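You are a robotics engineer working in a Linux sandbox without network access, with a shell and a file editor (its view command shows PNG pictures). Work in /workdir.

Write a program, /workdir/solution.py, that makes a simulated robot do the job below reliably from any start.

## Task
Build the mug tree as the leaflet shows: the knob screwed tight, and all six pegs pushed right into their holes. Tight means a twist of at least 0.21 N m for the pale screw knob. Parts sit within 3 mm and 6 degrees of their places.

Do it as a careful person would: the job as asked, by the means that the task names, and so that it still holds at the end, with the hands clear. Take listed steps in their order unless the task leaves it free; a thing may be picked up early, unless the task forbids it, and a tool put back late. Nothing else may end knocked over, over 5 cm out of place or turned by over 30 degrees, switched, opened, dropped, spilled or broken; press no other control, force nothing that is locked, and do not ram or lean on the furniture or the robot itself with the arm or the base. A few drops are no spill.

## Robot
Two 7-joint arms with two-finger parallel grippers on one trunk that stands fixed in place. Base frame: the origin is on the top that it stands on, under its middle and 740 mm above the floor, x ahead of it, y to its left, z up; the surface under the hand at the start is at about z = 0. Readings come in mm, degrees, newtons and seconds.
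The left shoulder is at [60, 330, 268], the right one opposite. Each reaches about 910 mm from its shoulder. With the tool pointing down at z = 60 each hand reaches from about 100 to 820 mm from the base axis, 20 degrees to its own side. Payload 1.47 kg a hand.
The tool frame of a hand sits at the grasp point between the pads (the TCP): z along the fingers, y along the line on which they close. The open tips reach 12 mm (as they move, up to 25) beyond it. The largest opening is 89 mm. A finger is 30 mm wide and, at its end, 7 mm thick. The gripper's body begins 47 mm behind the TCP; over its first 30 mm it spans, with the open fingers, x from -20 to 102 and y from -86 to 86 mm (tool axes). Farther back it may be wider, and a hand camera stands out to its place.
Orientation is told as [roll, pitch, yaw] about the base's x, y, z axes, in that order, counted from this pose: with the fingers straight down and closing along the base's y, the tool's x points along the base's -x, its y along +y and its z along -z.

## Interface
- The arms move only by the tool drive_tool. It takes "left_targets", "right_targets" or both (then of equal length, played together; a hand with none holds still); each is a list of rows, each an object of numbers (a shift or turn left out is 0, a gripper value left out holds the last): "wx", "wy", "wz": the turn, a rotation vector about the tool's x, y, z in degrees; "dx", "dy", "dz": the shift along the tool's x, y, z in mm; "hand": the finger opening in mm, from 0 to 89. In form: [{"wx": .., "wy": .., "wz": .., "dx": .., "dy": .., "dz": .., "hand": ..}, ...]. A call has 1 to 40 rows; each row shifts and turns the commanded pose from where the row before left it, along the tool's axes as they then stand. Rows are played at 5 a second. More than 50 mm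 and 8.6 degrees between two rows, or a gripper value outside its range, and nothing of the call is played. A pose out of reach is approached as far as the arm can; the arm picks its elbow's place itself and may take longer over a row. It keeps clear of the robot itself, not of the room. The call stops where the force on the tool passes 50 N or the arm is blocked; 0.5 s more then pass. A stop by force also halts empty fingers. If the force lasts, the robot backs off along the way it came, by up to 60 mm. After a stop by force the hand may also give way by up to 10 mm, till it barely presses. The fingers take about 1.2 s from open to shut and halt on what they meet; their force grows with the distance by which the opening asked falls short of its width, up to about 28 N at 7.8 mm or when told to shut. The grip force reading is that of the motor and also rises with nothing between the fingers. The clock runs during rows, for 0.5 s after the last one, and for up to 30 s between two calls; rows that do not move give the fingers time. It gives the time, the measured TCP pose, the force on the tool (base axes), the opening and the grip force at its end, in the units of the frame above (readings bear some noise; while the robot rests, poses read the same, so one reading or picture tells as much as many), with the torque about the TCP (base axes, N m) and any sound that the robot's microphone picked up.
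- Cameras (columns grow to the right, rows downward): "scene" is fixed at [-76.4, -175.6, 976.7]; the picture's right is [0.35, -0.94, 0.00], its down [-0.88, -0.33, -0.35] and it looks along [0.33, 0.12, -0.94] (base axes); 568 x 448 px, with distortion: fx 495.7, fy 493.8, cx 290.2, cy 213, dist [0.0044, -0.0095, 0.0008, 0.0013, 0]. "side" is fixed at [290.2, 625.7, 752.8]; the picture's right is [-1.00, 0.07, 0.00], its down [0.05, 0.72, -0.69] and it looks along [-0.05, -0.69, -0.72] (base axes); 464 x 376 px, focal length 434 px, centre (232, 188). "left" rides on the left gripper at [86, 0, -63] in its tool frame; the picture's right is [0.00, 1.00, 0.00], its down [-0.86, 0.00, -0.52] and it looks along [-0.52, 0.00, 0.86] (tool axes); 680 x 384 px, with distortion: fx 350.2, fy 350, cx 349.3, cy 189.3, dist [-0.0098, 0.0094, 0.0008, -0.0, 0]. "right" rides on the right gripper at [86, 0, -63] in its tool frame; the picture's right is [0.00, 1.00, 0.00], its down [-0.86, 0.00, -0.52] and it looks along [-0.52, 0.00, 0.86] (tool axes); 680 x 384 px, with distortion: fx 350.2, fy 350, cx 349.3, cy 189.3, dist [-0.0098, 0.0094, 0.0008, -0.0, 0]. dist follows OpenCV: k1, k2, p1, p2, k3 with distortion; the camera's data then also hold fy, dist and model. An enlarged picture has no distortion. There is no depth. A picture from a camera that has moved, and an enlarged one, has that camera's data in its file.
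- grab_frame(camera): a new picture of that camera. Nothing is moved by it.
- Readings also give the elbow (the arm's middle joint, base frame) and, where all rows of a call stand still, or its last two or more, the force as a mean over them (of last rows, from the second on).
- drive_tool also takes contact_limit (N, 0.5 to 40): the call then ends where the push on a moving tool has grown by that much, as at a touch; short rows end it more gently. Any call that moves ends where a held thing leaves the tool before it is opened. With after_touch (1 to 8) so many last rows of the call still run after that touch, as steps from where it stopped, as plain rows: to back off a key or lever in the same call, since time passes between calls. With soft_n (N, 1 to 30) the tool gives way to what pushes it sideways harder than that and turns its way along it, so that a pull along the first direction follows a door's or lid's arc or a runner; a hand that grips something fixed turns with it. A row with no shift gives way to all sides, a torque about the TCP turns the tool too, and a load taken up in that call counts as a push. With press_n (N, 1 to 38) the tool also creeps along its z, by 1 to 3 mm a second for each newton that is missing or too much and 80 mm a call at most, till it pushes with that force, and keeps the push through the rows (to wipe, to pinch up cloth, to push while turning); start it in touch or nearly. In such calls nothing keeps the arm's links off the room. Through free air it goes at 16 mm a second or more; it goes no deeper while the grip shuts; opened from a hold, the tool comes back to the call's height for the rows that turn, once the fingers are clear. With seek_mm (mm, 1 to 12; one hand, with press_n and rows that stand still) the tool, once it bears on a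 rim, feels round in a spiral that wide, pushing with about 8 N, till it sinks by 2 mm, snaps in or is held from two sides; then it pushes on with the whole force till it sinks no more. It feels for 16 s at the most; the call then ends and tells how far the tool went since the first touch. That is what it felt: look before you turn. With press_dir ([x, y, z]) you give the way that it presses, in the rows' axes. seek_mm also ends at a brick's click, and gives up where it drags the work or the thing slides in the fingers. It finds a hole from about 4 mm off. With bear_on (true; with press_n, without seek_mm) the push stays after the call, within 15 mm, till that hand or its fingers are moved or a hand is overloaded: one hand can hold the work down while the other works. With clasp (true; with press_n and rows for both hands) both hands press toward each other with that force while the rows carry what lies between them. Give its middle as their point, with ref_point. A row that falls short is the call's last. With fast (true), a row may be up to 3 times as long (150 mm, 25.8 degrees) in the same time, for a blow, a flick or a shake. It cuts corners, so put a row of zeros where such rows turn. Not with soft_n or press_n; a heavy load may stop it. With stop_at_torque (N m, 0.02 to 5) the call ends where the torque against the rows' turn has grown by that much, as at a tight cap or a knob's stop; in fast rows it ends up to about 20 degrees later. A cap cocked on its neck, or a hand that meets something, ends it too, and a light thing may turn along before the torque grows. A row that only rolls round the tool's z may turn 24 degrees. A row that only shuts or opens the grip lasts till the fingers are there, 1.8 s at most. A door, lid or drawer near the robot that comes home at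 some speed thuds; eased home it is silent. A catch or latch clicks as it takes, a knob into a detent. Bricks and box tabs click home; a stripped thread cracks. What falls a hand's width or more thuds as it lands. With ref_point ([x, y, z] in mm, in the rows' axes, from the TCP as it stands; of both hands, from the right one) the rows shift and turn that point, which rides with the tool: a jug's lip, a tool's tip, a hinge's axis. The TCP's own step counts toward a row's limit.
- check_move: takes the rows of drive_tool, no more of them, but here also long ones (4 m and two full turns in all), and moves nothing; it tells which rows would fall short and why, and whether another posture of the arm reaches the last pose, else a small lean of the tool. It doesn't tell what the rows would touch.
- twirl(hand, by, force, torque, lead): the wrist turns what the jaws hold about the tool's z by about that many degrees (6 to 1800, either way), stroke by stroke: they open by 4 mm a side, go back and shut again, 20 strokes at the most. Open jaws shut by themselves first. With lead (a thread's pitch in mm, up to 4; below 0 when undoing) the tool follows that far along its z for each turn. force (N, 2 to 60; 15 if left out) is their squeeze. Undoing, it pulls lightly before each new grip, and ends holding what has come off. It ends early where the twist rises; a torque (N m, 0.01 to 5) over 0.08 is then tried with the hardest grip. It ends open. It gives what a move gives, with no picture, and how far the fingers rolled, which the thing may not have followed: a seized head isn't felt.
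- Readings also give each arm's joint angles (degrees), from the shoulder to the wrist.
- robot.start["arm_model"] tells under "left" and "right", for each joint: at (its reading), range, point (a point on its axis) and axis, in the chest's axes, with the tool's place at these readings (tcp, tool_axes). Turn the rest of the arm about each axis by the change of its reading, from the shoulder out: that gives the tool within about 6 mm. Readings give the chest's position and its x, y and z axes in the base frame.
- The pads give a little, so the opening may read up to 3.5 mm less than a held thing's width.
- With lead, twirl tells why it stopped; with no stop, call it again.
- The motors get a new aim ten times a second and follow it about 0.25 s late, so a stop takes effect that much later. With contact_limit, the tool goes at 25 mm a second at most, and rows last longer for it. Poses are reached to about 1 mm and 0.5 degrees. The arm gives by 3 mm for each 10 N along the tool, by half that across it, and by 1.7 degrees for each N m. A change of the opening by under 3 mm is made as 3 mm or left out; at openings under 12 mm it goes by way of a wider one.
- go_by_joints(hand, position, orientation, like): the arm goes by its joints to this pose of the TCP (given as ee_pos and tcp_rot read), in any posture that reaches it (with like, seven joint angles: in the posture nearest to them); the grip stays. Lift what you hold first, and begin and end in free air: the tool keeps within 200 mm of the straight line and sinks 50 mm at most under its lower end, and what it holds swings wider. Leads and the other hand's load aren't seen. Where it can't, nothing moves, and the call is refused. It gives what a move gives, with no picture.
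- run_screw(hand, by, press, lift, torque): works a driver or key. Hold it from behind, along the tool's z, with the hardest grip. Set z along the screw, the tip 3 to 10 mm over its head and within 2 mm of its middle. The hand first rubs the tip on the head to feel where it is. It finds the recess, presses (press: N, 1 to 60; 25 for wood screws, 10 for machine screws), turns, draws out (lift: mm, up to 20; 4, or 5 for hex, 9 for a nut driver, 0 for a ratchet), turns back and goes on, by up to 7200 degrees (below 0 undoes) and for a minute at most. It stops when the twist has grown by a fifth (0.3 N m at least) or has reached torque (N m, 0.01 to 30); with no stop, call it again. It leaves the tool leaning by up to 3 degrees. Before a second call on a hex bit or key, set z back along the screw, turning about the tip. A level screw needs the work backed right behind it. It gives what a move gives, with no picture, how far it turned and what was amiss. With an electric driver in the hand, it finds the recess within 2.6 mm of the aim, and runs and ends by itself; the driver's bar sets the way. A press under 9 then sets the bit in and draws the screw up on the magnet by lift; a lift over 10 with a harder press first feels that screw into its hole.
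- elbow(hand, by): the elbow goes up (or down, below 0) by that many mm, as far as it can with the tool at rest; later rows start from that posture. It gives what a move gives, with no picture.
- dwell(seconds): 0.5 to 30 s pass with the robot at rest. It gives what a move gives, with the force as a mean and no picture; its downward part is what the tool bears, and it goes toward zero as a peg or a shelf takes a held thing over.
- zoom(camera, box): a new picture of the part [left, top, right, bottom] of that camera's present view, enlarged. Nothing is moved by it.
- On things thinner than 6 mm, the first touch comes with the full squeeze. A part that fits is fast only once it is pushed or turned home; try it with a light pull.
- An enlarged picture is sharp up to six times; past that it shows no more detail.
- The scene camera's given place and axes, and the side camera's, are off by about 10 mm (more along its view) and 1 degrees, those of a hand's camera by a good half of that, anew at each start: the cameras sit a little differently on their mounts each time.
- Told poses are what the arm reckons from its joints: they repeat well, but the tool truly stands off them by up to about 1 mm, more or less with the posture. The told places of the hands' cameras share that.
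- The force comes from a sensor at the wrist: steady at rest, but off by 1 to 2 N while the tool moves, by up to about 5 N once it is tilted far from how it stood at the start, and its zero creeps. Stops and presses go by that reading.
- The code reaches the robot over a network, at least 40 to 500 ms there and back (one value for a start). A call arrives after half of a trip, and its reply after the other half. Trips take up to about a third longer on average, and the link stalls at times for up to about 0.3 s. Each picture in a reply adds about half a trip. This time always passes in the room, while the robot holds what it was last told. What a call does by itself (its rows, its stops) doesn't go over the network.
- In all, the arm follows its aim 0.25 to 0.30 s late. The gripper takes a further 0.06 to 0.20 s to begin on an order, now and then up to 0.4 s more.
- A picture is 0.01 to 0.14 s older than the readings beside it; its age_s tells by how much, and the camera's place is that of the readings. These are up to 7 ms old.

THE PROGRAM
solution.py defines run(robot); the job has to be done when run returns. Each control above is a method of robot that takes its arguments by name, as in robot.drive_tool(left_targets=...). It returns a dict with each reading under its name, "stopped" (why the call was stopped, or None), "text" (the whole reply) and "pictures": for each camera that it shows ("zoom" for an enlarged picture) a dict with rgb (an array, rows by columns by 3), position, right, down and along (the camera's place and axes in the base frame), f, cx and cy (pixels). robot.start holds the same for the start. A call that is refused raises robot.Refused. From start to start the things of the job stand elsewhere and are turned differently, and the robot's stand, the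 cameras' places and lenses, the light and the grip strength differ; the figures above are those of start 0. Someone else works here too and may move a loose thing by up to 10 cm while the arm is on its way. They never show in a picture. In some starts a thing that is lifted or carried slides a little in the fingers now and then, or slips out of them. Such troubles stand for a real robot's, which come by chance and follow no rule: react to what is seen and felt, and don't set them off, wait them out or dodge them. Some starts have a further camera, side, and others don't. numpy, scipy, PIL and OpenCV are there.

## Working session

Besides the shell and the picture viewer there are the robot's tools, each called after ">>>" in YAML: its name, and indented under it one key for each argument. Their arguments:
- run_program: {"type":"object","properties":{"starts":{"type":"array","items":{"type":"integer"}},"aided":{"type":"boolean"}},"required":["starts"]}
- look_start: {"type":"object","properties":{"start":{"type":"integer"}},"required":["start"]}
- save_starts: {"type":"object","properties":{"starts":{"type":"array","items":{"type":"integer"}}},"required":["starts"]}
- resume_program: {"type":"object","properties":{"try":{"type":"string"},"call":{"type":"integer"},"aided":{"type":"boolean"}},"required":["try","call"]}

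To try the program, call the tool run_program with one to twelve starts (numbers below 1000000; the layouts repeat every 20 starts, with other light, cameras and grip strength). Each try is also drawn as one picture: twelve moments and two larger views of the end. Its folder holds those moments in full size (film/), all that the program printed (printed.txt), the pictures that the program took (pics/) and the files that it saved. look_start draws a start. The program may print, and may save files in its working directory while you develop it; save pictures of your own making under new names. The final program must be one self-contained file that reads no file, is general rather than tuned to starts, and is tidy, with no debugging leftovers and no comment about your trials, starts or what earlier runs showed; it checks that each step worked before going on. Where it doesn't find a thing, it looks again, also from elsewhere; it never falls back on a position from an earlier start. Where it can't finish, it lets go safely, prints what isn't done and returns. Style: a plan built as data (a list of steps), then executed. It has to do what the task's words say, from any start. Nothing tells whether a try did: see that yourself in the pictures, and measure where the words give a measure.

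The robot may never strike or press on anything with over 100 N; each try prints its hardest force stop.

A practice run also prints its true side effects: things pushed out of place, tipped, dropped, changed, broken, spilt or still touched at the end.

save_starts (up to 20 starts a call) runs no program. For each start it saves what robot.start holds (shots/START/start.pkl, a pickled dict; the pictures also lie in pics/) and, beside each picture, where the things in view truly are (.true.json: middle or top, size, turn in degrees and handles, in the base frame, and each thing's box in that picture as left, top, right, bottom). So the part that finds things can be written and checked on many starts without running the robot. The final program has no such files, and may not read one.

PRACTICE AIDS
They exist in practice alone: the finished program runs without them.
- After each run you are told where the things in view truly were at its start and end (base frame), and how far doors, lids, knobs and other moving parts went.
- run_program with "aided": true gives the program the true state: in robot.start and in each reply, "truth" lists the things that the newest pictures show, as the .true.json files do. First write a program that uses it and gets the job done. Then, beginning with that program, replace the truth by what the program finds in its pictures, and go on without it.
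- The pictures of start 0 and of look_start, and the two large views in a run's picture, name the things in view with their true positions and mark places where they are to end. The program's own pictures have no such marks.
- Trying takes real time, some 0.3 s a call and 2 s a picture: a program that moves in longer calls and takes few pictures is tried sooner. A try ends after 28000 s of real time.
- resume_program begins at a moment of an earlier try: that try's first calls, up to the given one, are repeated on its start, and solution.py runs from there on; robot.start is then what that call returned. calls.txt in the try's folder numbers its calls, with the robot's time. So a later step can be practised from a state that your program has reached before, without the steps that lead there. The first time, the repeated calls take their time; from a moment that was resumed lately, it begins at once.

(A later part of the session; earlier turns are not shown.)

```bash
cd /workdir; ls; wc -l src/*.py
```

```text
__pycache__
dev
pics
runs
shots
solution.py
src
start0
   118 src/00_head.py
   288 src/10_arm.py
   477 src/20_vision.py
   222 src/25_find.py
   148 src/30_room.py
   223 src/40_bench.py
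   284 src/50_hands.py
   412 src/60_tree.py
    42 src/70_plan.py
  2214 total
```

```bash
cd /workdir; cat src/60_tree.py
```

```text
# ---------------------------------------------------------------- building

SEATS = {"lower hub": 98.0, "spacer": 148.0, "upper hub": 200.0, "collar": 250.0, "knob": 270.0}
THREAD_START, PITCH = 279.5, 1.25
TIGHT, AMPLY_TIGHT = 0.27, 0.38  # N m
PEG_DEPTH = 22.0
SCOOP = [(-7, -3), (-3, -2.8), (-1, 0), (0.5, 1.5), (6, 1), (14, 0)]  # depth and rise of a peg's end on its way in
HOLD_FORCE, FOOT_FORCE = 12.0, 20.0
TURN_STROKE, TURN_FOLLOWED = 60.0, 0.88  # the pads creep on the knob, so the tree follows only this share of a stroke
NUDGES = 1.5 * np.array([(0, 0), (1, 0), (-1, 0), (0, 1), (0, -1)])


def peg_frame(hub_frame, angle, depth, roll=0.0):
    """A peg whose end is this deep in a hub's hole; with no roll, its x points down."""
    mouth = hub_frame @ upright(0, angle) @ pose(hole(0.0)[0], rotation([0, 90 - HOLE_RISE, 0]))
    return mouth @ upright(-UP * depth, roll)


class Builder(Hands):
    """The steps of the leaflet. Each may be called again after trouble, and then goes on from where things are."""

    def __init__(self, robot):
        super().__init__(robot)
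        self.filled = []
        self.swapped = False

    def hand_for(self, place):
        """The arm nearer to a place, or the other one if the two have had to change roles."""
        return sorted(self.rig.arms, key=lambda arm: norm(arm.linkage.shoulder - place))[self.swapped]

    def bearing_to(self, arm):
        return bearing(arm.linkage.shoulder - self.bench.foot.place)

    # ---- parts on the rod

    def threadings(self, load, seat, yaws, sixths=0):
        """Ways to look at the rod from two sides, to slide a load down it, to screw it by sixths and to withdraw."""
        manoeuvres = []
        for yaw in yaws:
            above, *seated = (upright(self.bench.foot.place + UP * z, yaw - turn) @ inverse(load.frame)
                              for z, turn in [(ROD.height + SAG, 0)] + [(seat, 60 * k) for k in range(sixths + 1)])
            manoeuvres.append([above @ pose([0, 40, 0]), above @ pose([0, -40, 0]), above, *seated, withdrawn(seated[-1])])
        return Choices(manoeuvres, self.bench.tree)

    def thread(self, arm, seat, choices):
        """Brings the arm's load over the rod and lowers it to its seat. Returns the part as it should then sit."""
        yaw = self.sight_rod(arm, choices)
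        sideways = arm.aim[:3, 1]

        def over_tip(offset):
            return upright(self.bench.foot.place + UP * ROD.height + offset, yaw) @ inverse(arm.load.frame)

        arm.steer(over_tip(UP * 22))
        arm.steer(over_tip(UP * 11), contact_limit=8)
        for nudge in NUDGES @ [np.cross(sideways, UP), sideways]:
            arm.steer(over_tip(UP * 4 + nudge), contact_limit=8)
            if self.sink(arm, max(seat, ROD.height - 6), 3) < 3:
                break
            arm.move(shifted(arm.aim, UP * 8))
            self.measure_load(arm)
        else:
            arm.move(shifted(arm.aim, UP * 20))
            raise Trouble(f"the {arm.load.shape.name} misses the rod")
        part = Thing(arm.load.shape, upright(self.bench.foot.place + UP * seat, arm.carried.yaw))
        for tilt in (0, 0, 2, -4, 6, -8):
            if arm.load is None or arm.carried.place[2] < seat + 12:
                return part
            if tilt:
                arm.move(turned(rotation(sideways * tilt), arm.carried.place + UP * 8) @ arm.aim)
            with contextlib.suppress(Lost, Misheld):  # what slips out now lands on its seat
                if self.sink(arm, seat, 10) >= 12:
                    self.measure_load(arm)
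        arm.move(shifted(arm.aim, UP * (ROD.height + SAG - arm.carried.place[2])), 10)
        raise Trouble(f"the {part.shape.name} binds on the rod")

    def sight_rod(self, arm, choices):
        """Takes the load to the rod and sees both of them from two sides. Returns the yaw that the load is to have."""
        bench = self.bench
        _, aside, above, *_ = choices.manoeuvres[self.go(arm, choices)]
        yaw = arm.load.moved(above).yaw
        views = [self.measure_load(arm)]
        sag = ROD.height + SAG - arm.carried.place[2]
        for goal in (arm.aim, aside):
            arm.move(shifted(goal, UP * sag))
        views.append(self.measure_load(arm))
        if arm.load.shape is HUB and bench.hubs:
            arm.load = measure_holes(views[1].in_tool_frame(), arm.load, 15) or arm.load
        bench.measure_tree(views, [bench.rod, *bench.stack[-1:]], 9)
        return yaw

    @staticmethod
    def sink(arm, height, step):
        """Lowers the load a little past this height, or till it meets something. Returns how far short it is."""
        arm.move(shifted(arm.aim, UP * (height - 4 - arm.carried.place[2])), step, contact_limit=8)
        return arm.carried.place[2] - height

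    def stack(self, shape, seat):
        """Slides a part down the rod; a second hub with its holes between those of the first."""
        bench = self.bench
        second_hub = shape is HUB and bench.hubs
        yaws = bench.hubs[0].yaw + np.array([60, 180, 300]) if second_hub else np.arange(0, 360, 20)
        arm = self.fetch(shape, self.free_arms, lambda _, load: self.threadings(load, seat, yaws))
        part = self.thread(arm, seat, self.threadings(arm.load, seat, yaws))
        arm.release(GRIPS[shape].opening)
        arm.move(withdrawn(arm.aim), 25)
        view = self.cameras[arm].look(part.middle, 130)
        found = fit([view], [part], (2, 2, 2, 0, 0, 0), None, bench.tree, 3, holes=False)
        if found.agreement < 0.4 or presence(view, part) < 0.25:
            raise Lost(f"the {shape.name} is not on its seat")
        bench.stack.append(part)
        if shape is HUB:
            part.frame = upright(part.place, (bench.measure_hub(view, part, 2, 60) or part).yaw)
        if second_hub:
            self.stagger_hubs(arm)

    def stagger_hubs(self, arm):
        """Turns the upper hub till its holes lie midway between those of the lower one."""
        bench, grip = self.bench, GRIPS[HUB]
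        for _ in range(3):
            for hub in bench.hubs:
                seen = bench.measure_hub(self.cameras[arm].look(hub.middle, 85), hub, 3, 60) or hub
                hub.frame = upright(hub.place, seen.yaw)
            lower, upper = bench.hubs
            error = wrap(upper.yaw - lower.yaw - 60, 120)
            if abs(error) < 1.2:
                return
            grasp = grip.at(upper, bearing(arm.aim[:3, 2]))
            arm.steer(backed(grasp, 15))
            arm.steer(grasp, contact_limit=5)
            arm.set_fingers(0)
            turn = turned(rotation(-UP * error), upper.place)
            lifted = shifted(arm.aim, UP * 2.5)
            swing_round = [turned(rotation(-UP * part), upper.place) @ lifted for part in np.linspace(0, error, 9)]
            arm.follow(np.array([lifted, *swing_round, turn @ lifted, turn @ shifted(arm.aim, UP * 0.5)]))
            upper.frame = turn @ upper.frame
            arm.release(grip.opening)
            arm.move(withdrawn(arm.aim), 25)

    # ---- the knob

    def start_knob(self):
        """Sets the knob on the rod's end and gives it the first turn."""
        def choices(_, load):
            return self.threadings(load, THREAD_START, np.arange(0, 360, 20), 4)

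        arm = self.fetch(KNOB, self.free_arms, choices)
        self.thread(arm, THREAD_START, choices(arm, arm.load))
        place, start = arm.carried.place, arm.aim
        angles = np.arange(0, arm.roll_room(1), ROW_TURN)
        arm.follow(np.array([shifted(turned(rotation(-UP * a), place) @ start, -UP * (2 + PITCH * a / 360))
                             for a in angles]), pushing=True)
        arm.move(shifted(arm.aim, UP * 5), 2, pushing=True)
        pull = -arm.rest()[2]
        arm.move(shifted(arm.aim, -UP * 3), 2, pushing=True)
        pull += arm.rest()[2]
        if pull < 2:
            arm.move(shifted(arm.aim, UP * 25), 10)
            raise Trouble("the knob has not caught its thread")
        height = THREAD_START - PITCH * angles[-1] / 360
        self.bench.stack.append(Thing(KNOB, upright(self.bench.foot.place + UP * height)))
        arm.release(GRIPS[KNOB].opening)
        arm.duty = "screwing"

    def arm_on(self, duty):
        return next((arm for arm in self.rig.arms if arm.duty == duty), None)

    def over_knob(self, arm):
        """Sees where the knob is, and returns the grasp of it that keeps the hand's turn."""
        knob = self.bench.stack[-1]
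        self.bench.measure_tree([self.cameras[arm].look(knob.middle, 120)], self.bench.stack[-3:], 8)
        return GRIPS[KNOB].at(knob, bearing(-arm.aim[:3, 0]))

    def reach_for_knob(self, arm, duty):
        """Brings the open fingers round the knob, with the camera on the side away from the other arm."""
        knob, yaws = self.bench.stack[-1], np.arange(0, 360, 15)
        grasps = [GRIPS[KNOB].at(knob, yaw) for yaw in yaws]
        manoeuvres = [[backed(grasp, 65), grasp, grasp @ upright(0, -TURN_STROKE), grasp] for grasp in grasps]
        costs = 0.25 * np.maximum(np.abs(wrap(yaws - self.bearing_to(self.rig.other(arm)))) - 50, 0)
        self.go(arm, Choices(manoeuvres, [self.bench.rod, *self.bench.stack[-2:]], costs), GRIPS[KNOB].opening)
        grasp = self.over_knob(arm)
        arm.steer(backed(grasp, 42))
        if arm.steer(grasp, contact_limit=5) and not arm.is_at(grasp):
            arm.move(backed(arm.aim, 65))
            raise Lost("something is in the way to the knob")
        arm.duty = duty

    def press_foot(self, arm):
        """Holds the foot down with both fingertips on its disc."""
        foot = self.bench.foot
        presses = [pose_with([15 * np.sign(lean), 0, fingertip_reach(60)],
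                             foot.place + heading(side) * 58 + UP * 19, attitude(side + 180 * (lean > 0), lean))
                   for lean in (35, 43, -56, -68) for side in range(0, 360, 15)]
        manoeuvres = [[backed(shifted(press, UP * 12), 70), shifted(press, UP * 12), press] for press in presses]
        _, above, press = manoeuvres[self.go(arm, Choices(manoeuvres, [foot]), 60)]
        arm.steer(above, contact_limit=5)
        touched = arm.steer(shifted(press, -UP * 6), 4, contact_limit=4)
        arm.duty = "pressing"
        if not touched or not arm.is_at(press, 7, 4):
            self.stand_off(arm)
            raise Lost("the foot is not under the fingers")
        arm.bear_down(FOOT_FORCE)

    def stand_off(self, arm):
        """Ends the arm's duty at the tree and takes it off."""
        if arm.duty == "pressing":
            arm.move(shifted(arm.aim, UP * 18), 10)
        elif arm.duty in ("screwing", "holding"):
            arm.set_fingers(GRIPS[KNOB].opening)
        else:
            return
        arm.duty = None
        arm.move(backed(arm.aim, 70))

    def tighten_knob(self):
        """Runs the knob down stroke by stroke while the other hand holds the foot, and twists it tight."""
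        knob, arm = self.bench.stack[-1], self.arm_on("screwing")
        if arm is None:
            arm = self.hand_for(knob.place)
            self.reach_for_knob(arm, "screwing")
        arm.steer(self.over_knob(arm))
        self.press_foot(self.rig.other(arm))
        for _ in range(12):
            arm.roll(-arm.roll_room(-1), 44)
            before, room = arm.aim[2, 3], arm.roll_room(1)
            stopped = arm.roll(room, 0, lead=PITCH, stop_at_torque=0.12)
            height = max(knob.place[2] + arm.aim[2, 3] - before, SEATS["knob"])
            knob.frame = upright(self.bench.foot.place + UP * height)
            if stopped and "torque" in stopped and self.twist(arm) >= TIGHT:
                knob.frame = upright(self.bench.foot.place + UP * SEATS["knob"])
                self.stand_off(arm)
                self.stand_off(self.rig.other(arm))
                self.swapped = False
                return
        raise Trouble("the knob does not get tight")

    @staticmethod
    def twist(arm):
        """Takes a new grip and turns by little steps till the twist is ample or the pads slip. Returns the twist."""
        arm.roll(-min(90, arm.roll_room(-1)), 44)
        zero, most = arm.twist, 0.0
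        for _ in range(9):
            arm.roll(6, 0, 2.5, pushing=True)
            most = max(most, arm.twist - zero)
            if most > AMPLY_TIGHT:
                break
        return most

    # ---- pegs

    def insertions(self, load, hub_frames, angles, costs):
        """Ways to bring a peg into any of these holes; best with the fingers over and under it."""
        load = load.facing_camera()
        end_in_sight = load.axis[2] < -0.6 and load.axis[0] < 0.25
        rolls = np.array([90, -90, 70, -70, 110, -110, 45, -45, 0] if end_in_sight else [])
        manoeuvres = [[peg_frame(frame, angle, depth, roll) @ inverse(load.frame) for depth in (-52, PEG_DEPTH, -55)]
                      for frame, angle in zip(hub_frames, angles) for roll in rolls]
        return Choices(manoeuvres, self.bench.stack[:-1], np.add.outer(costs, np.abs(np.abs(rolls) - 90) / 10).ravel())

    def present_hole(self, arm, hub, load):
        """Has the other hand turn the tree till a free hole of this hub is in the arm's reach, and hold it."""
        bench, holder = self.bench, self.rig.other(arm)
        fresh = holder.duty != "holding"
        if fresh:
            self.reach_for_knob(holder, "holding")
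        options = [(angle, turn) for angle in HOLE_BEARINGS if (hub, angle) not in self.filled
                   for turn in range(0, 300, 20) if abs(wrap(hub.yaw + angle - turn - self.bearing_to(arm))) < 80]
        angles, turns = np.array(options).T
        frames = [hub.frame @ upright(0, -turn) for turn in turns]
        choices = self.insertions(load, frames, angles, 2 * (turns > 0) + turns / 30)
        routes = Planner(arm, bench, GRIPS[PEG].width, load).routes(choices, away=bench.pegs)
        if not routes:
            raise NoWay("no hole can be reached")
        angle, turn = options[routes[0].choice * len(options) // len(choices.manoeuvres)]
        if turn or fresh:
            self.turn_tree(holder, turn)
        return angle

    def turn_tree(self, arm, angle):
        """Turns the tree on the table by its knob, the way that tightens it, and then holds it down."""
        bench, other = self.bench, self.rig.other(arm)
        if Obstacles([(*bench.foot.place[:2], 112, 110, 450)]).gap(other.balls()).min() < 5:
            self.park(other)
        arm.set_fingers(GRIPS[KNOB].opening)
        arm.steer(self.over_knob(arm))
        strokes = int(np.ceil(angle / TURN_FOLLOWED / TURN_STROKE))
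        for _ in range(strokes):
            arm.roll(-angle / TURN_FOLLOWED / strokes, 46)
            arm.roll(angle / TURN_FOLLOWED / strokes, 0, 8)
        bench.move_tree(turned(rotation(-UP * angle), bench.foot.place))
        if strokes and bench.pegs:
            bench.measure_turn(self.cameras[arm].look())
        if abs(arm.set_fingers(0) - GRIPS[KNOB].width) > 4:
            raise Lost("the knob is not in the fingers")
        arm.bear_down(HOLD_FORCE)

    def take_peg(self, hub):
        """Gets a peg into one hand and a free hole of this hub into its reach. Returns the arm and the hole."""
        arm = self.carrier(PEG)
        if arm:
            return arm, self.present_hole(arm, hub, arm.load)
        pegs = [thing for thing in self.bench.loose if thing.shape is PEG]
        if not pegs:
            raise Lost("no peg is to be seen")
        arm = self.hand_for(np.mean([peg.place for peg in pegs], 0))
        self.stand_off(arm)
        if arm.crooked:
            self.park(arm)
        lean = 0 if any(peg.upright for peg in pegs) else -42
        model = Thing(PEG, standing(PEG) if lean == 0 else lying(PEG, 0))
        angle = self.present_hole(arm, hub, model.moved(inverse(GRIPS[PEG].at(model, 0, lean))))
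        return self.fetch(PEG, [arm], lambda _, load: self.insertions(load, [hub.frame], [angle], [0])), angle

    def sight_hole(self, arm, hub, angle, shift, turn):
        """Sees the hub past the peg in the fingers, and returns its frame. The tree is taken to go with it."""
        view = self.cameras[arm].look(apply(hub.frame, heading(angle) * 15 + UP * 25), 80)
        seen = self.bench.measure_hub(view, hub, shift, turn, [arm.carried])
        if seen is None:
            raise Lost("the hole is not to be seen")
        level = np.array([1, 1, 0])
        self.bench.move_tree(upright(seen.place * level, seen.yaw) @ inverse(upright(hub.place * level, hub.yaw)))
        return seen.frame

    @staticmethod
    def push_in(arm, mouth, roll):
        """Scoops the peg's end into the hole that has this frame and pushes it home. Returns whether it got there."""
        def depth():
            return (mouth[:3, 3] - arm.carried.place) @ axis

        axis = mouth[:3, 2]
        path = np.array([mouth @ upright([-rise, 0, -deep], roll) @ inverse(arm.load.frame) for deep, rise in SCOOP])
        arm.steer(path[0], 10)
        free = arm.force
        arm.follow(resample(arm.aim, arm.aim @ inverse(arm.pose) @ path, 1.5), contact_limit=7, pushing=True)
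        for beyond in (3.5, 6.5) if depth() > 9 else ():
            stopped = arm.move(shifted(arm.aim, -axis * (PEG_DEPTH + beyond - depth())), 3, contact_limit=13, pushing=True)
            if (stopped or (arm.force - free) @ axis > 3) and -3 < depth() - PEG_DEPTH < 5:
                return True
        arm.move(shifted(arm.aim, axis * (30 + depth())), 8)
        return False

    def fit_peg(self, level):
        """Takes a peg and pushes it right into a free hole of the lower (0) or the upper (1) hub."""
        hub = self.bench.hubs[level]
        arm, angle = self.take_peg(hub)
        arm.load = arm.load.facing_camera()
        choices = self.insertions(arm.load, [hub.frame], [angle], [0])
        start = choices.manoeuvres[self.go(arm, choices)][0] @ arm.load.frame
        roll = bearing((inverse(peg_frame(hub.frame, angle, 0)) @ start)[:3, 0])
        for nudge in NUDGES:
            self.measure_load(arm, 100)
            lined_up = peg_frame(self.sight_hole(arm, hub, angle, 8, 60), angle, -22, roll) @ inverse(arm.load.frame)
            if not arm.is_at(lined_up, 60, 15):
                raise Misjudged("the peg and its hole are far out of line")
            arm.steer(lined_up, 10)
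            self.measure_load(arm, 50)
            seen = self.sight_hole(arm, hub, angle, 2, 4)
            if self.push_in(arm, peg_frame(seen, angle, 0) @ pose([*nudge, 0]), roll):
                break
        else:
            raise Trouble("the peg does not go into its hole")
        arm.release(GRIPS[PEG].opening)
        arm.move(backed(arm.aim, 75), 20)
        peg = Thing(PEG, peg_frame(seen, angle, PEG_DEPTH))
        proud = self.bench.measure_seated_peg(self.cameras[arm].look(apply(peg.frame, UP * 50), 110), peg)
        if proud is None:
            raise Lost("the peg is not in its hole")
        self.bench.pegs.append(peg)
        self.filled.append((hub, angle))
        if proud > 3:
            self.press_head(arm, peg, proud)

    @staticmethod
    def press_head(arm, peg, proud):
        """Presses on the head of a peg that stands proud, with the shut fingertips."""
        start = arm.aim
        home = pose_with(UP * fingertip_reach(0), apply(peg.frame, UP * PEG.height), start[:3, :3])
        arm.move(shifted(home, peg.axis * (proud + 15)))
        arm.set_fingers(0)
        arm.steer(shifted(home, -peg.axis * 6), 3, contact_limit=15)
        arm.move(shifted(home, peg.axis * 25), 10)

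    # ---- trouble and the end

    def recover(self, troubles):
        """Gets ready to try a step again after these troubles."""
        trouble = troubles[-1]
        again = sum(type(other) is type(trouble) for other in troubles) > 1
        if isinstance(trouble, Misjudged):
            return
        for arm in self.rig.arms:
            self.stand_off(arm)
        if isinstance(trouble, NoWay):
            self.swapped ^= len(self.bench.stack) == 5
        if isinstance(trouble, Lost):
            self.survey()
        elif again or isinstance(trouble, Misheld):
            self.empty_hands()

    def empty_hands(self):
        for arm in self.rig.arms:
            if arm.load:
                self.set_down(arm, self.stands(arm.carried))

    def withdraw(self):
        """Lets go of the tree, sets down what is still held, and takes both hands away."""
        for arm in self.rig.arms:
            self.stand_off(arm)
        self.empty_hands()
        for arm in self.rig.arms:
            self.park(arm)
```

```bash
cd /workdir; cat src/00_head.py src/10_arm.py
```

```text
"""Builds the mug tree: hub, spacer, hub, collar and knob on the rod, then six pegs.

Lengths are in mm, angles in degrees, poses are 4 x 4 matrices in the base frame.
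"""
import contextlib
import copy
import itertools
from dataclasses import dataclass, field
from functools import cached_property

import cv2
import numpy as np
from scipy.spatial.transform import Rotation


class Trouble(Exception):
    """A step did not go as planned."""


class Lost(Trouble):
    """Something is not where it was thought to be."""


class Misjudged(Trouble):
    """Seen from near, a thing is turned otherwise than was planned for."""


class Misheld(Trouble):
    """A part has shifted in the fingers past telling how."""


class NoWay(Trouble):
    """An arm cannot get to where it is needed."""


# ---------------------------------------------------------------- geometry

UP = np.array([0.0, 0.0, 1.0])
FINGERS_DOWN = np.diag([-1.0, 1.0, -1.0])


def norm(v):
    return np.linalg.norm(v, axis=-1)


def unit(v):
    v = np.asarray(v, float)
    return v / (norm(v)[..., None] + 1e-12)


def wrap(angle, period=360.0):
    return (angle + period / 2) % period - period / 2


def bearing(v):
    return np.degrees(np.arctan2(v[..., 1], v[..., 0]))


def heading(angle, rise=0.0):
    """The unit vector with this bearing and this rise over the horizontal."""
    a, r = np.radians(angle), np.radians(rise)
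    return np.stack([np.cos(a) * np.cos(r), np.sin(a) * np.cos(r), np.sin(r) + 0 * a], -1)


def angle_between(a, b):
    return np.degrees(np.arccos(np.clip(np.sum(unit(a) * unit(b), -1), -1, 1)))


def rotation(vector):
    """Matrices of rotation vectors."""
    vector = np.asarray(vector, float)
    matrices = Rotation.from_rotvec(vector.reshape(-1, 3), degrees=True).as_matrix()
    return matrices.reshape(vector.shape[:-1] + (3, 3))


def rotation_vector(R):
    return Rotation.from_matrix(R.reshape(-1, 3, 3)).as_rotvec(degrees=True).reshape(R.shape[:-2] + (3,))


def attitude(yaw, lean=0.0):
    """Fingers down, leaning with the camera's side low (lean > 0), then turned by yaw."""
    return rotation(UP * yaw) @ rotation([0.0, -lean, 0.0]) @ FINGERS_DOWN


def pose(position, R=np.eye(3)):
    T = np.eye(4)
    T[:3, :3], T[:3, 3] = R, position
    return T


def pose_with(point, at, R):
    """The pose of orientation R that has the tool's `point` at `at`."""
    return pose(np.asarray(at, float) - R @ np.asarray(point, float), R)


def apply(T, points):
    return np.asarray(points, float) @ T[:3, :3].T + T[:3, 3]


def shifted(T, shift):
    return pose(T[:3, 3] + shift, T[:3, :3])


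def backed(T, distance):
    return shifted(T, -distance * T[:3, 2])


def turned(R, centre):
    """The motion that rotates by R about a point."""
    return pose(centre - R @ centre, R)


def upright(position, yaw=0.0):
    return pose(position, rotation(UP * yaw))


def inverse(T):
    return np.linalg.inv(T)


# ---------------------------------------------------------------- arms

ROW_SHIFT, ROW_TURN, ROWS_A_CALL = 45.0, 8.0, 40
WIDE_OPEN, EMPTY = 89.0, 4.0
STRAIGHT_ELBOW = 24.0
CAMERA_PLACE = np.array([86.0, 0.0, -63.0])
CAMERA_AXES = rotation([0.0, -31.218, 0.0]) @ rotation(UP * 90)


def fingertip_reach(opening):
    """How far the fingertips stand beyond the TCP; they swing on links of 55 mm."""
    return np.sqrt(55.0 ** 2 - (opening / 2 - 8.93) ** 2) - 31.5


def hand_balls(opening):
    """Balls (x, y, z, radius in the tool frame) that cover a hand."""
    half, tip = opening / 2, fingertip_reach(opening)
    balls = [(86, 0, -63, 24), (52, 0, -78, 14), (0, 0, -68, 21), (0, 0, -140, 44), (0, 0, -185, 48), (0, 0, -245, 58)]
    for s in (-1, 1):
        balls += [(x, s * (half + 3.5), tip - 4, 4.5) for x in (-11, 0, 11)]
        balls += [(x, s * (half + 6), tip - 21, 8) for x in (-7, 7)]
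        balls += [(0, s * (half + 12), tip - 40, 15), (0, s * (half + 25), tip - 60, 17),
                  (0, s * 32, -68, 21), (0, s * 18, -103, 37)]
    return np.array(balls, float)


def line(start, goal, count):
    """Poses along the straight way from start to goal, without the start."""
    s = np.arange(1, count + 1)[:, None] / count
    path = np.tile(np.eye(4), (count, 1, 1))
    path[:, :3, 3] = start[:3, 3] + s * (goal[:3, 3] - start[:3, 3])
    path[:, :3, :3] = rotation(s * rotation_vector(goal[:3, :3] @ start[:3, :3].T)) @ start[:3, :3]
    return path


def lengths(start, path):
    """The shift and the turn of each step of a path."""
    before = np.concatenate([start[None], path[:-1]])
    turn = rotation_vector(path[:, :3, :3] @ before[:, :3, :3].transpose(0, 2, 1))
    return norm(path[:, :3, 3] - before[:, :3, 3]), norm(turn)


def resample(start, path, step=ROW_SHIFT, turn=ROW_TURN):
    """The same way in steps of at most this size, with a gentle start and end."""
    shifts, turns = lengths(start, path)
    run = np.r_[0, np.cumsum(np.maximum(shifts / step, turns / turn) + 1e-9)]
    ease = min(0.3, run[-1] / 2) if run[-1] * np.max(step) > 30 else 0.0
    marks = np.linspace(ease, run[-1] - ease, int(np.ceil(run[-1] - 2 * ease)) + 1)
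    marks = np.r_[marks, run[-1]] if ease else marks[1:]
    poses = np.concatenate([start[None], path])
    index = np.clip(np.searchsorted(run, marks) - 1, 0, len(path) - 1)
    s = ((marks - run[index]) / (run[index + 1] - run[index]))[:, None]
    a, b = poses[index], poses[index + 1]
    out = a.copy()
    out[:, :3, 3] += s * (b[:, :3, 3] - a[:, :3, 3])
    out[:, :3, :3] = rotation(s * rotation_vector(b[:, :3, :3] @ a[:, :3, :3].transpose(0, 2, 1))) @ a[:, :3, :3]
    return out


def rows_for(start, path, opening=None):
    """A path as rows of drive_tool."""
    rows = []
    for before, after in zip([start, *path], path):
        step = inverse(before) @ after
        values = np.r_[step[:3, 3], rotation_vector(step[:3, :3])]
        rows.append({key: round(float(v), 4) for key, v in zip(("dx", "dy", "dz", "wx", "wy", "wz"), values)})
        if opening is not None:
            rows[-1]["hand"] = float(opening)
    return rows


class Linkage:
    """The joints of one arm. Works on many postures at once."""

    def __init__(self, start, side):
        model = start["arm_model"][side]
        chest = pose(start["chest position"], np.array(start["chest axes"]).T)
        self.zero = np.array(model["at"])
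        self.low, self.high = np.array(model["range"], float).T
        self.points = apply(chest, model["point"])
        self.axes = unit(np.array(model["axis"]) @ chest[:3, :3].T)
        self.tool = chest @ pose(model["tcp"], np.array(model["tool_axes"]).T)
        self.shoulder = self.points[1]
        self.skew = np.cross(np.eye(3), self.axes[:, None])

    def forward(self, joints):
        """The tool's poses, and a point on each joint's axis and its direction."""
        angle = np.radians(joints - self.zero)[..., None, None]
        turns = np.eye(3) + np.sin(angle) * self.skew + (1 - np.cos(angle)) * (self.skew @ self.skew)
        R, t = np.tile(np.eye(3), (len(joints), 1, 1)), np.zeros((len(joints), 3))
        points, axes = np.empty((2, len(joints), 7, 3))
        for i in range(7):
            points[:, i], axes[:, i] = R @ self.points[i] + t, R @ self.axes[i]
            R = R @ turns[:, i]
            t = points[:, i] - R @ self.points[i]
        T = np.tile(np.eye(4), (len(joints), 1, 1))
        T[:, :3, :3], T[:, :3, 3] = R @ self.tool[:3, :3], R @ self.tool[:3, 3] + t
        return T, points, axes

    def follow(self, joints, paths):
        """The postures along paths, by least joint motion as the robot does it, and how far each falls short."""
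        joints = np.tile(np.asarray(joints, float), (len(paths), 1))
        joints[:, 3] = np.maximum(joints[:, 3], STRAIGHT_ELBOW + 4)
        postures, short = [], []
        for goal in paths.transpose(1, 0, 2, 3):
            for _ in range(3):
                T, points, axes = self.forward(joints)
                turn = np.radians(rotation_vector(goal[:, :3, :3] @ T[:, :3, :3].transpose(0, 2, 1)))
                error = np.c_[(goal[:, :3, 3] - T[:, :3, 3]) / 300, turn]
                J = np.concatenate([np.cross(axes, T[:, None, :3, 3] - points) / 300, axes], -1)
                step = J @ np.linalg.solve(J.transpose(0, 2, 1) @ J + 1e-4 * np.eye(6), error[..., None])
                step = np.degrees(step[..., 0])
                joints = np.clip(joints + step / np.maximum(norm(step)[:, None] / 30, 1), self.low, self.high)
            postures.append(joints)
            short.append(300 * norm(error))
        return np.stack(postures, 1), np.stack(short, 1)

    def slack(self, joints):
        """How far the joint that is nearest to an end of its range is from it."""
        return np.minimum(np.minimum(joints - self.low, self.high - joints).min(-1), joints[..., 3] - STRAIGHT_ELBOW)

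    def balls(self, joints):
        """Balls that cover the wrist, the forearm and (the last four) the upper arm."""
        _, points, axes = self.forward(joints)
        wrist, elbow = points[:, 5], points[:, 3]
        back = axes[:, 4] * np.sign(np.sum(axes[:, 4] * (elbow - wrist), -1))[:, None]
        centres = [wrist + back * d for d in (0, 70, 140, 210, 280)]
        centres += [self.shoulder + (elbow - self.shoulder) * s for s in (1.0, 0.66, 0.33, 0.0)]
        radii = np.broadcast_to([64, 60, 56, 54, 58, 72, 62, 66, 72], (len(joints), 9))
        return np.concatenate([np.stack(centres, 1), radii[..., None]], -1)


class Arm:
    """One arm: its readings, the pose it was last told to take, and its moves.

    `load` is the thing in its fingers, in the tool frame. `duty` tells what keeps it where it is, if anything.
    """

    def __init__(self, rig, side):
        self.rig, self.side = rig, side
        self.linkage = Linkage(rig.robot.start, side)
        self.aim = self.pose
        self.load = self.duty = None

    def reading(self, name):
        return np.array(self.rig.readings[f"{self.side}_{name}"], float)

    @property
    def pose(self):
        R = Rotation.from_euler("xyz", self.reading("tcp_rot"), degrees=True).as_matrix()
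        return pose(self.reading("ee_pos"), R @ FINGERS_DOWN)

    @property
    def joints(self):
        return self.reading("joint angles")

    @property
    def opening(self):
        return float(self.reading("opening"))

    @property
    def force(self):
        return self.reading("contact_force")

    @property
    def twist(self):
        return -float(self.reading("ft_torque") @ self.pose[:3, 2])

    @property
    def carried(self):
        """The load in the base frame."""
        return self.load.moved(self.pose)

    def balls(self):
        """Balls that cover the arm, the hand and its load as they stand."""
        hand = np.concatenate([hand_balls(self.opening)] + ([self.load.balls()] if self.load else []))
        return np.r_[np.c_[apply(self.pose, hand[:, :3]), hand[:, 3]], self.linkage.balls(self.joints[None])[0]]

    def drive(self, rows, **options):
        """Plays rows, and makes sure that the load is still there. Returns the robot's reply."""
        opening = self.opening
        reply = self.rig.call("drive_tool", **{f"{self.side}_targets": rows}, **options)
        if self.load and self.opening < max(opening - 3, EMPTY):
            self.rig.call("dwell", seconds=1.0)
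            if self.opening < EMPTY:
                name, self.load, self.aim = self.load.shape.name, None, self.pose
                raise Lost(f"the {name} slipped out of the fingers")
        return reply

    def follow(self, path, opening=None, pushing=False, **options):
        """Drives along poses. Returns why the robot stopped short, or None.

        A tool that is `pushing` is meant to stand off its aim.
        """
        for first in range(0, len(path), ROWS_A_CALL):
            part = path[first:first + ROWS_A_CALL]
            reply = self.drive(rows_for(self.aim, part, opening), **options)
            on_course = pushing or self.is_at(part[-1])
            self.aim = part[-1] if on_course and not reply["stopped"] else self.pose
            if reply["stopped"]:
                return reply["stopped"]
        return None

    def is_at(self, T, shift=4.0, turn=2.0):
        return bool((np.ravel(lengths(self.pose, T[None])) < (shift, turn)).all())

    def move(self, goal, step=ROW_SHIFT, **options):
        return self.follow(resample(self.aim, goal[None], step), **options)

    def steer(self, goal, step=ROW_SHIFT, **options):
        """Moves by as much as the measured pose is off the goal, which makes up for friction in the joints."""
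        return self.move(goal @ inverse(self.pose) @ self.aim, step, **options)

    def roll(self, angle, opening, step=23.5, lead=0.0, **options):
        """Sets the fingers, then turns about the tool's z, going along it by `lead` for each full turn."""
        parts = np.linspace(0, angle, int(np.ceil(abs(angle) / step)) + 1)
        return self.follow(np.array([self.aim @ upright(UP * lead * a / 360, a) for a in parts]), opening, **options)

    def roll_room(self, way):
        """How far the tool can still roll that way (+1 or -1) before the wrist nears its end."""
        path = np.array([self.aim @ upright(0, way * angle) for angle in range(0, 361, 10)])
        wrist = np.abs(self.linkage.follow(self.joints, path[None])[0][0, :, 6])
        beyond = (wrist[1:] > self.linkage.high[6] - 12) & (np.diff(wrist) >= 0)
        return 10.0 * np.argmax(np.r_[beyond, True])

    def rest(self, rows=3):
        """Stands still, which gives the force as a mean."""
        self.follow(np.array([self.aim] * rows), pushing=True)
        return self.force

    def set_fingers(self, opening):
        self.follow(self.aim[None], opening, pushing=True)
        return self.opening

    def release(self, opening):
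        self.load = self.duty = None
        self.set_fingers(opening)

    def bear_down(self, force):
        """Presses straight down, and goes on doing so while the other hand works."""
        self.drive([{"dz": 0.0}] * 2, press_n=force, press_dir=(-self.pose[2, :3]).tolist(), bear_on=True)
        self.aim = self.pose

    @property
    def crooked(self):
        """Whether the elbow has wandered far to one side, as it does over many moves."""
        return abs(self.joints[2]) > 25

    def straighten(self):
        """Brings a crooked arm back to a plain posture at the same pose. Needs free air round it."""
        if self.crooked and not self.load:
            plain = np.array([0, -35, 0, 120, 0, 90, self.joints[6]])
            start = self.linkage.forward(plain[None])[0][0]
            like = self.linkage.follow(plain, line(start, self.aim, 12)[None])[0][0, -1]
            with contextlib.suppress(Trouble):
                self.rig.call("go_by_joints", hand=self.side, position=self.reading("ee_pos").tolist(),
                              orientation=self.reading("tcp_rot").tolist(), like=like.tolist())
            self.aim = self.pose

    def can_follow(self, path):
        """Asks the robot itself, which knows its own body best."""
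        rows = rows_for(self.aim, resample(self.aim, path, 100, 20)[:ROWS_A_CALL])
        try:
            return "would fall short" not in self.rig.robot.check_move(**{f"{self.side}_targets": rows})["text"]
        except self.rig.robot.Refused:
            return True


class Rig:
    """The robot with its newest readings."""

    def __init__(self, robot):
        self.robot = robot
        self.readings = dict(robot.start)
        self.arms = [Arm(self, side) for side in ("left", "right")]

    def call(self, control, **arguments):
        try:
            reply = getattr(self.robot, control)(**arguments)
        except self.robot.Refused as refusal:
            raise Trouble(f"{control} was refused: {refusal}") from refusal
        self.readings.update(reply)
        return reply

    def other(self, arm):
        return self.arms[arm is self.arms[0]]
```

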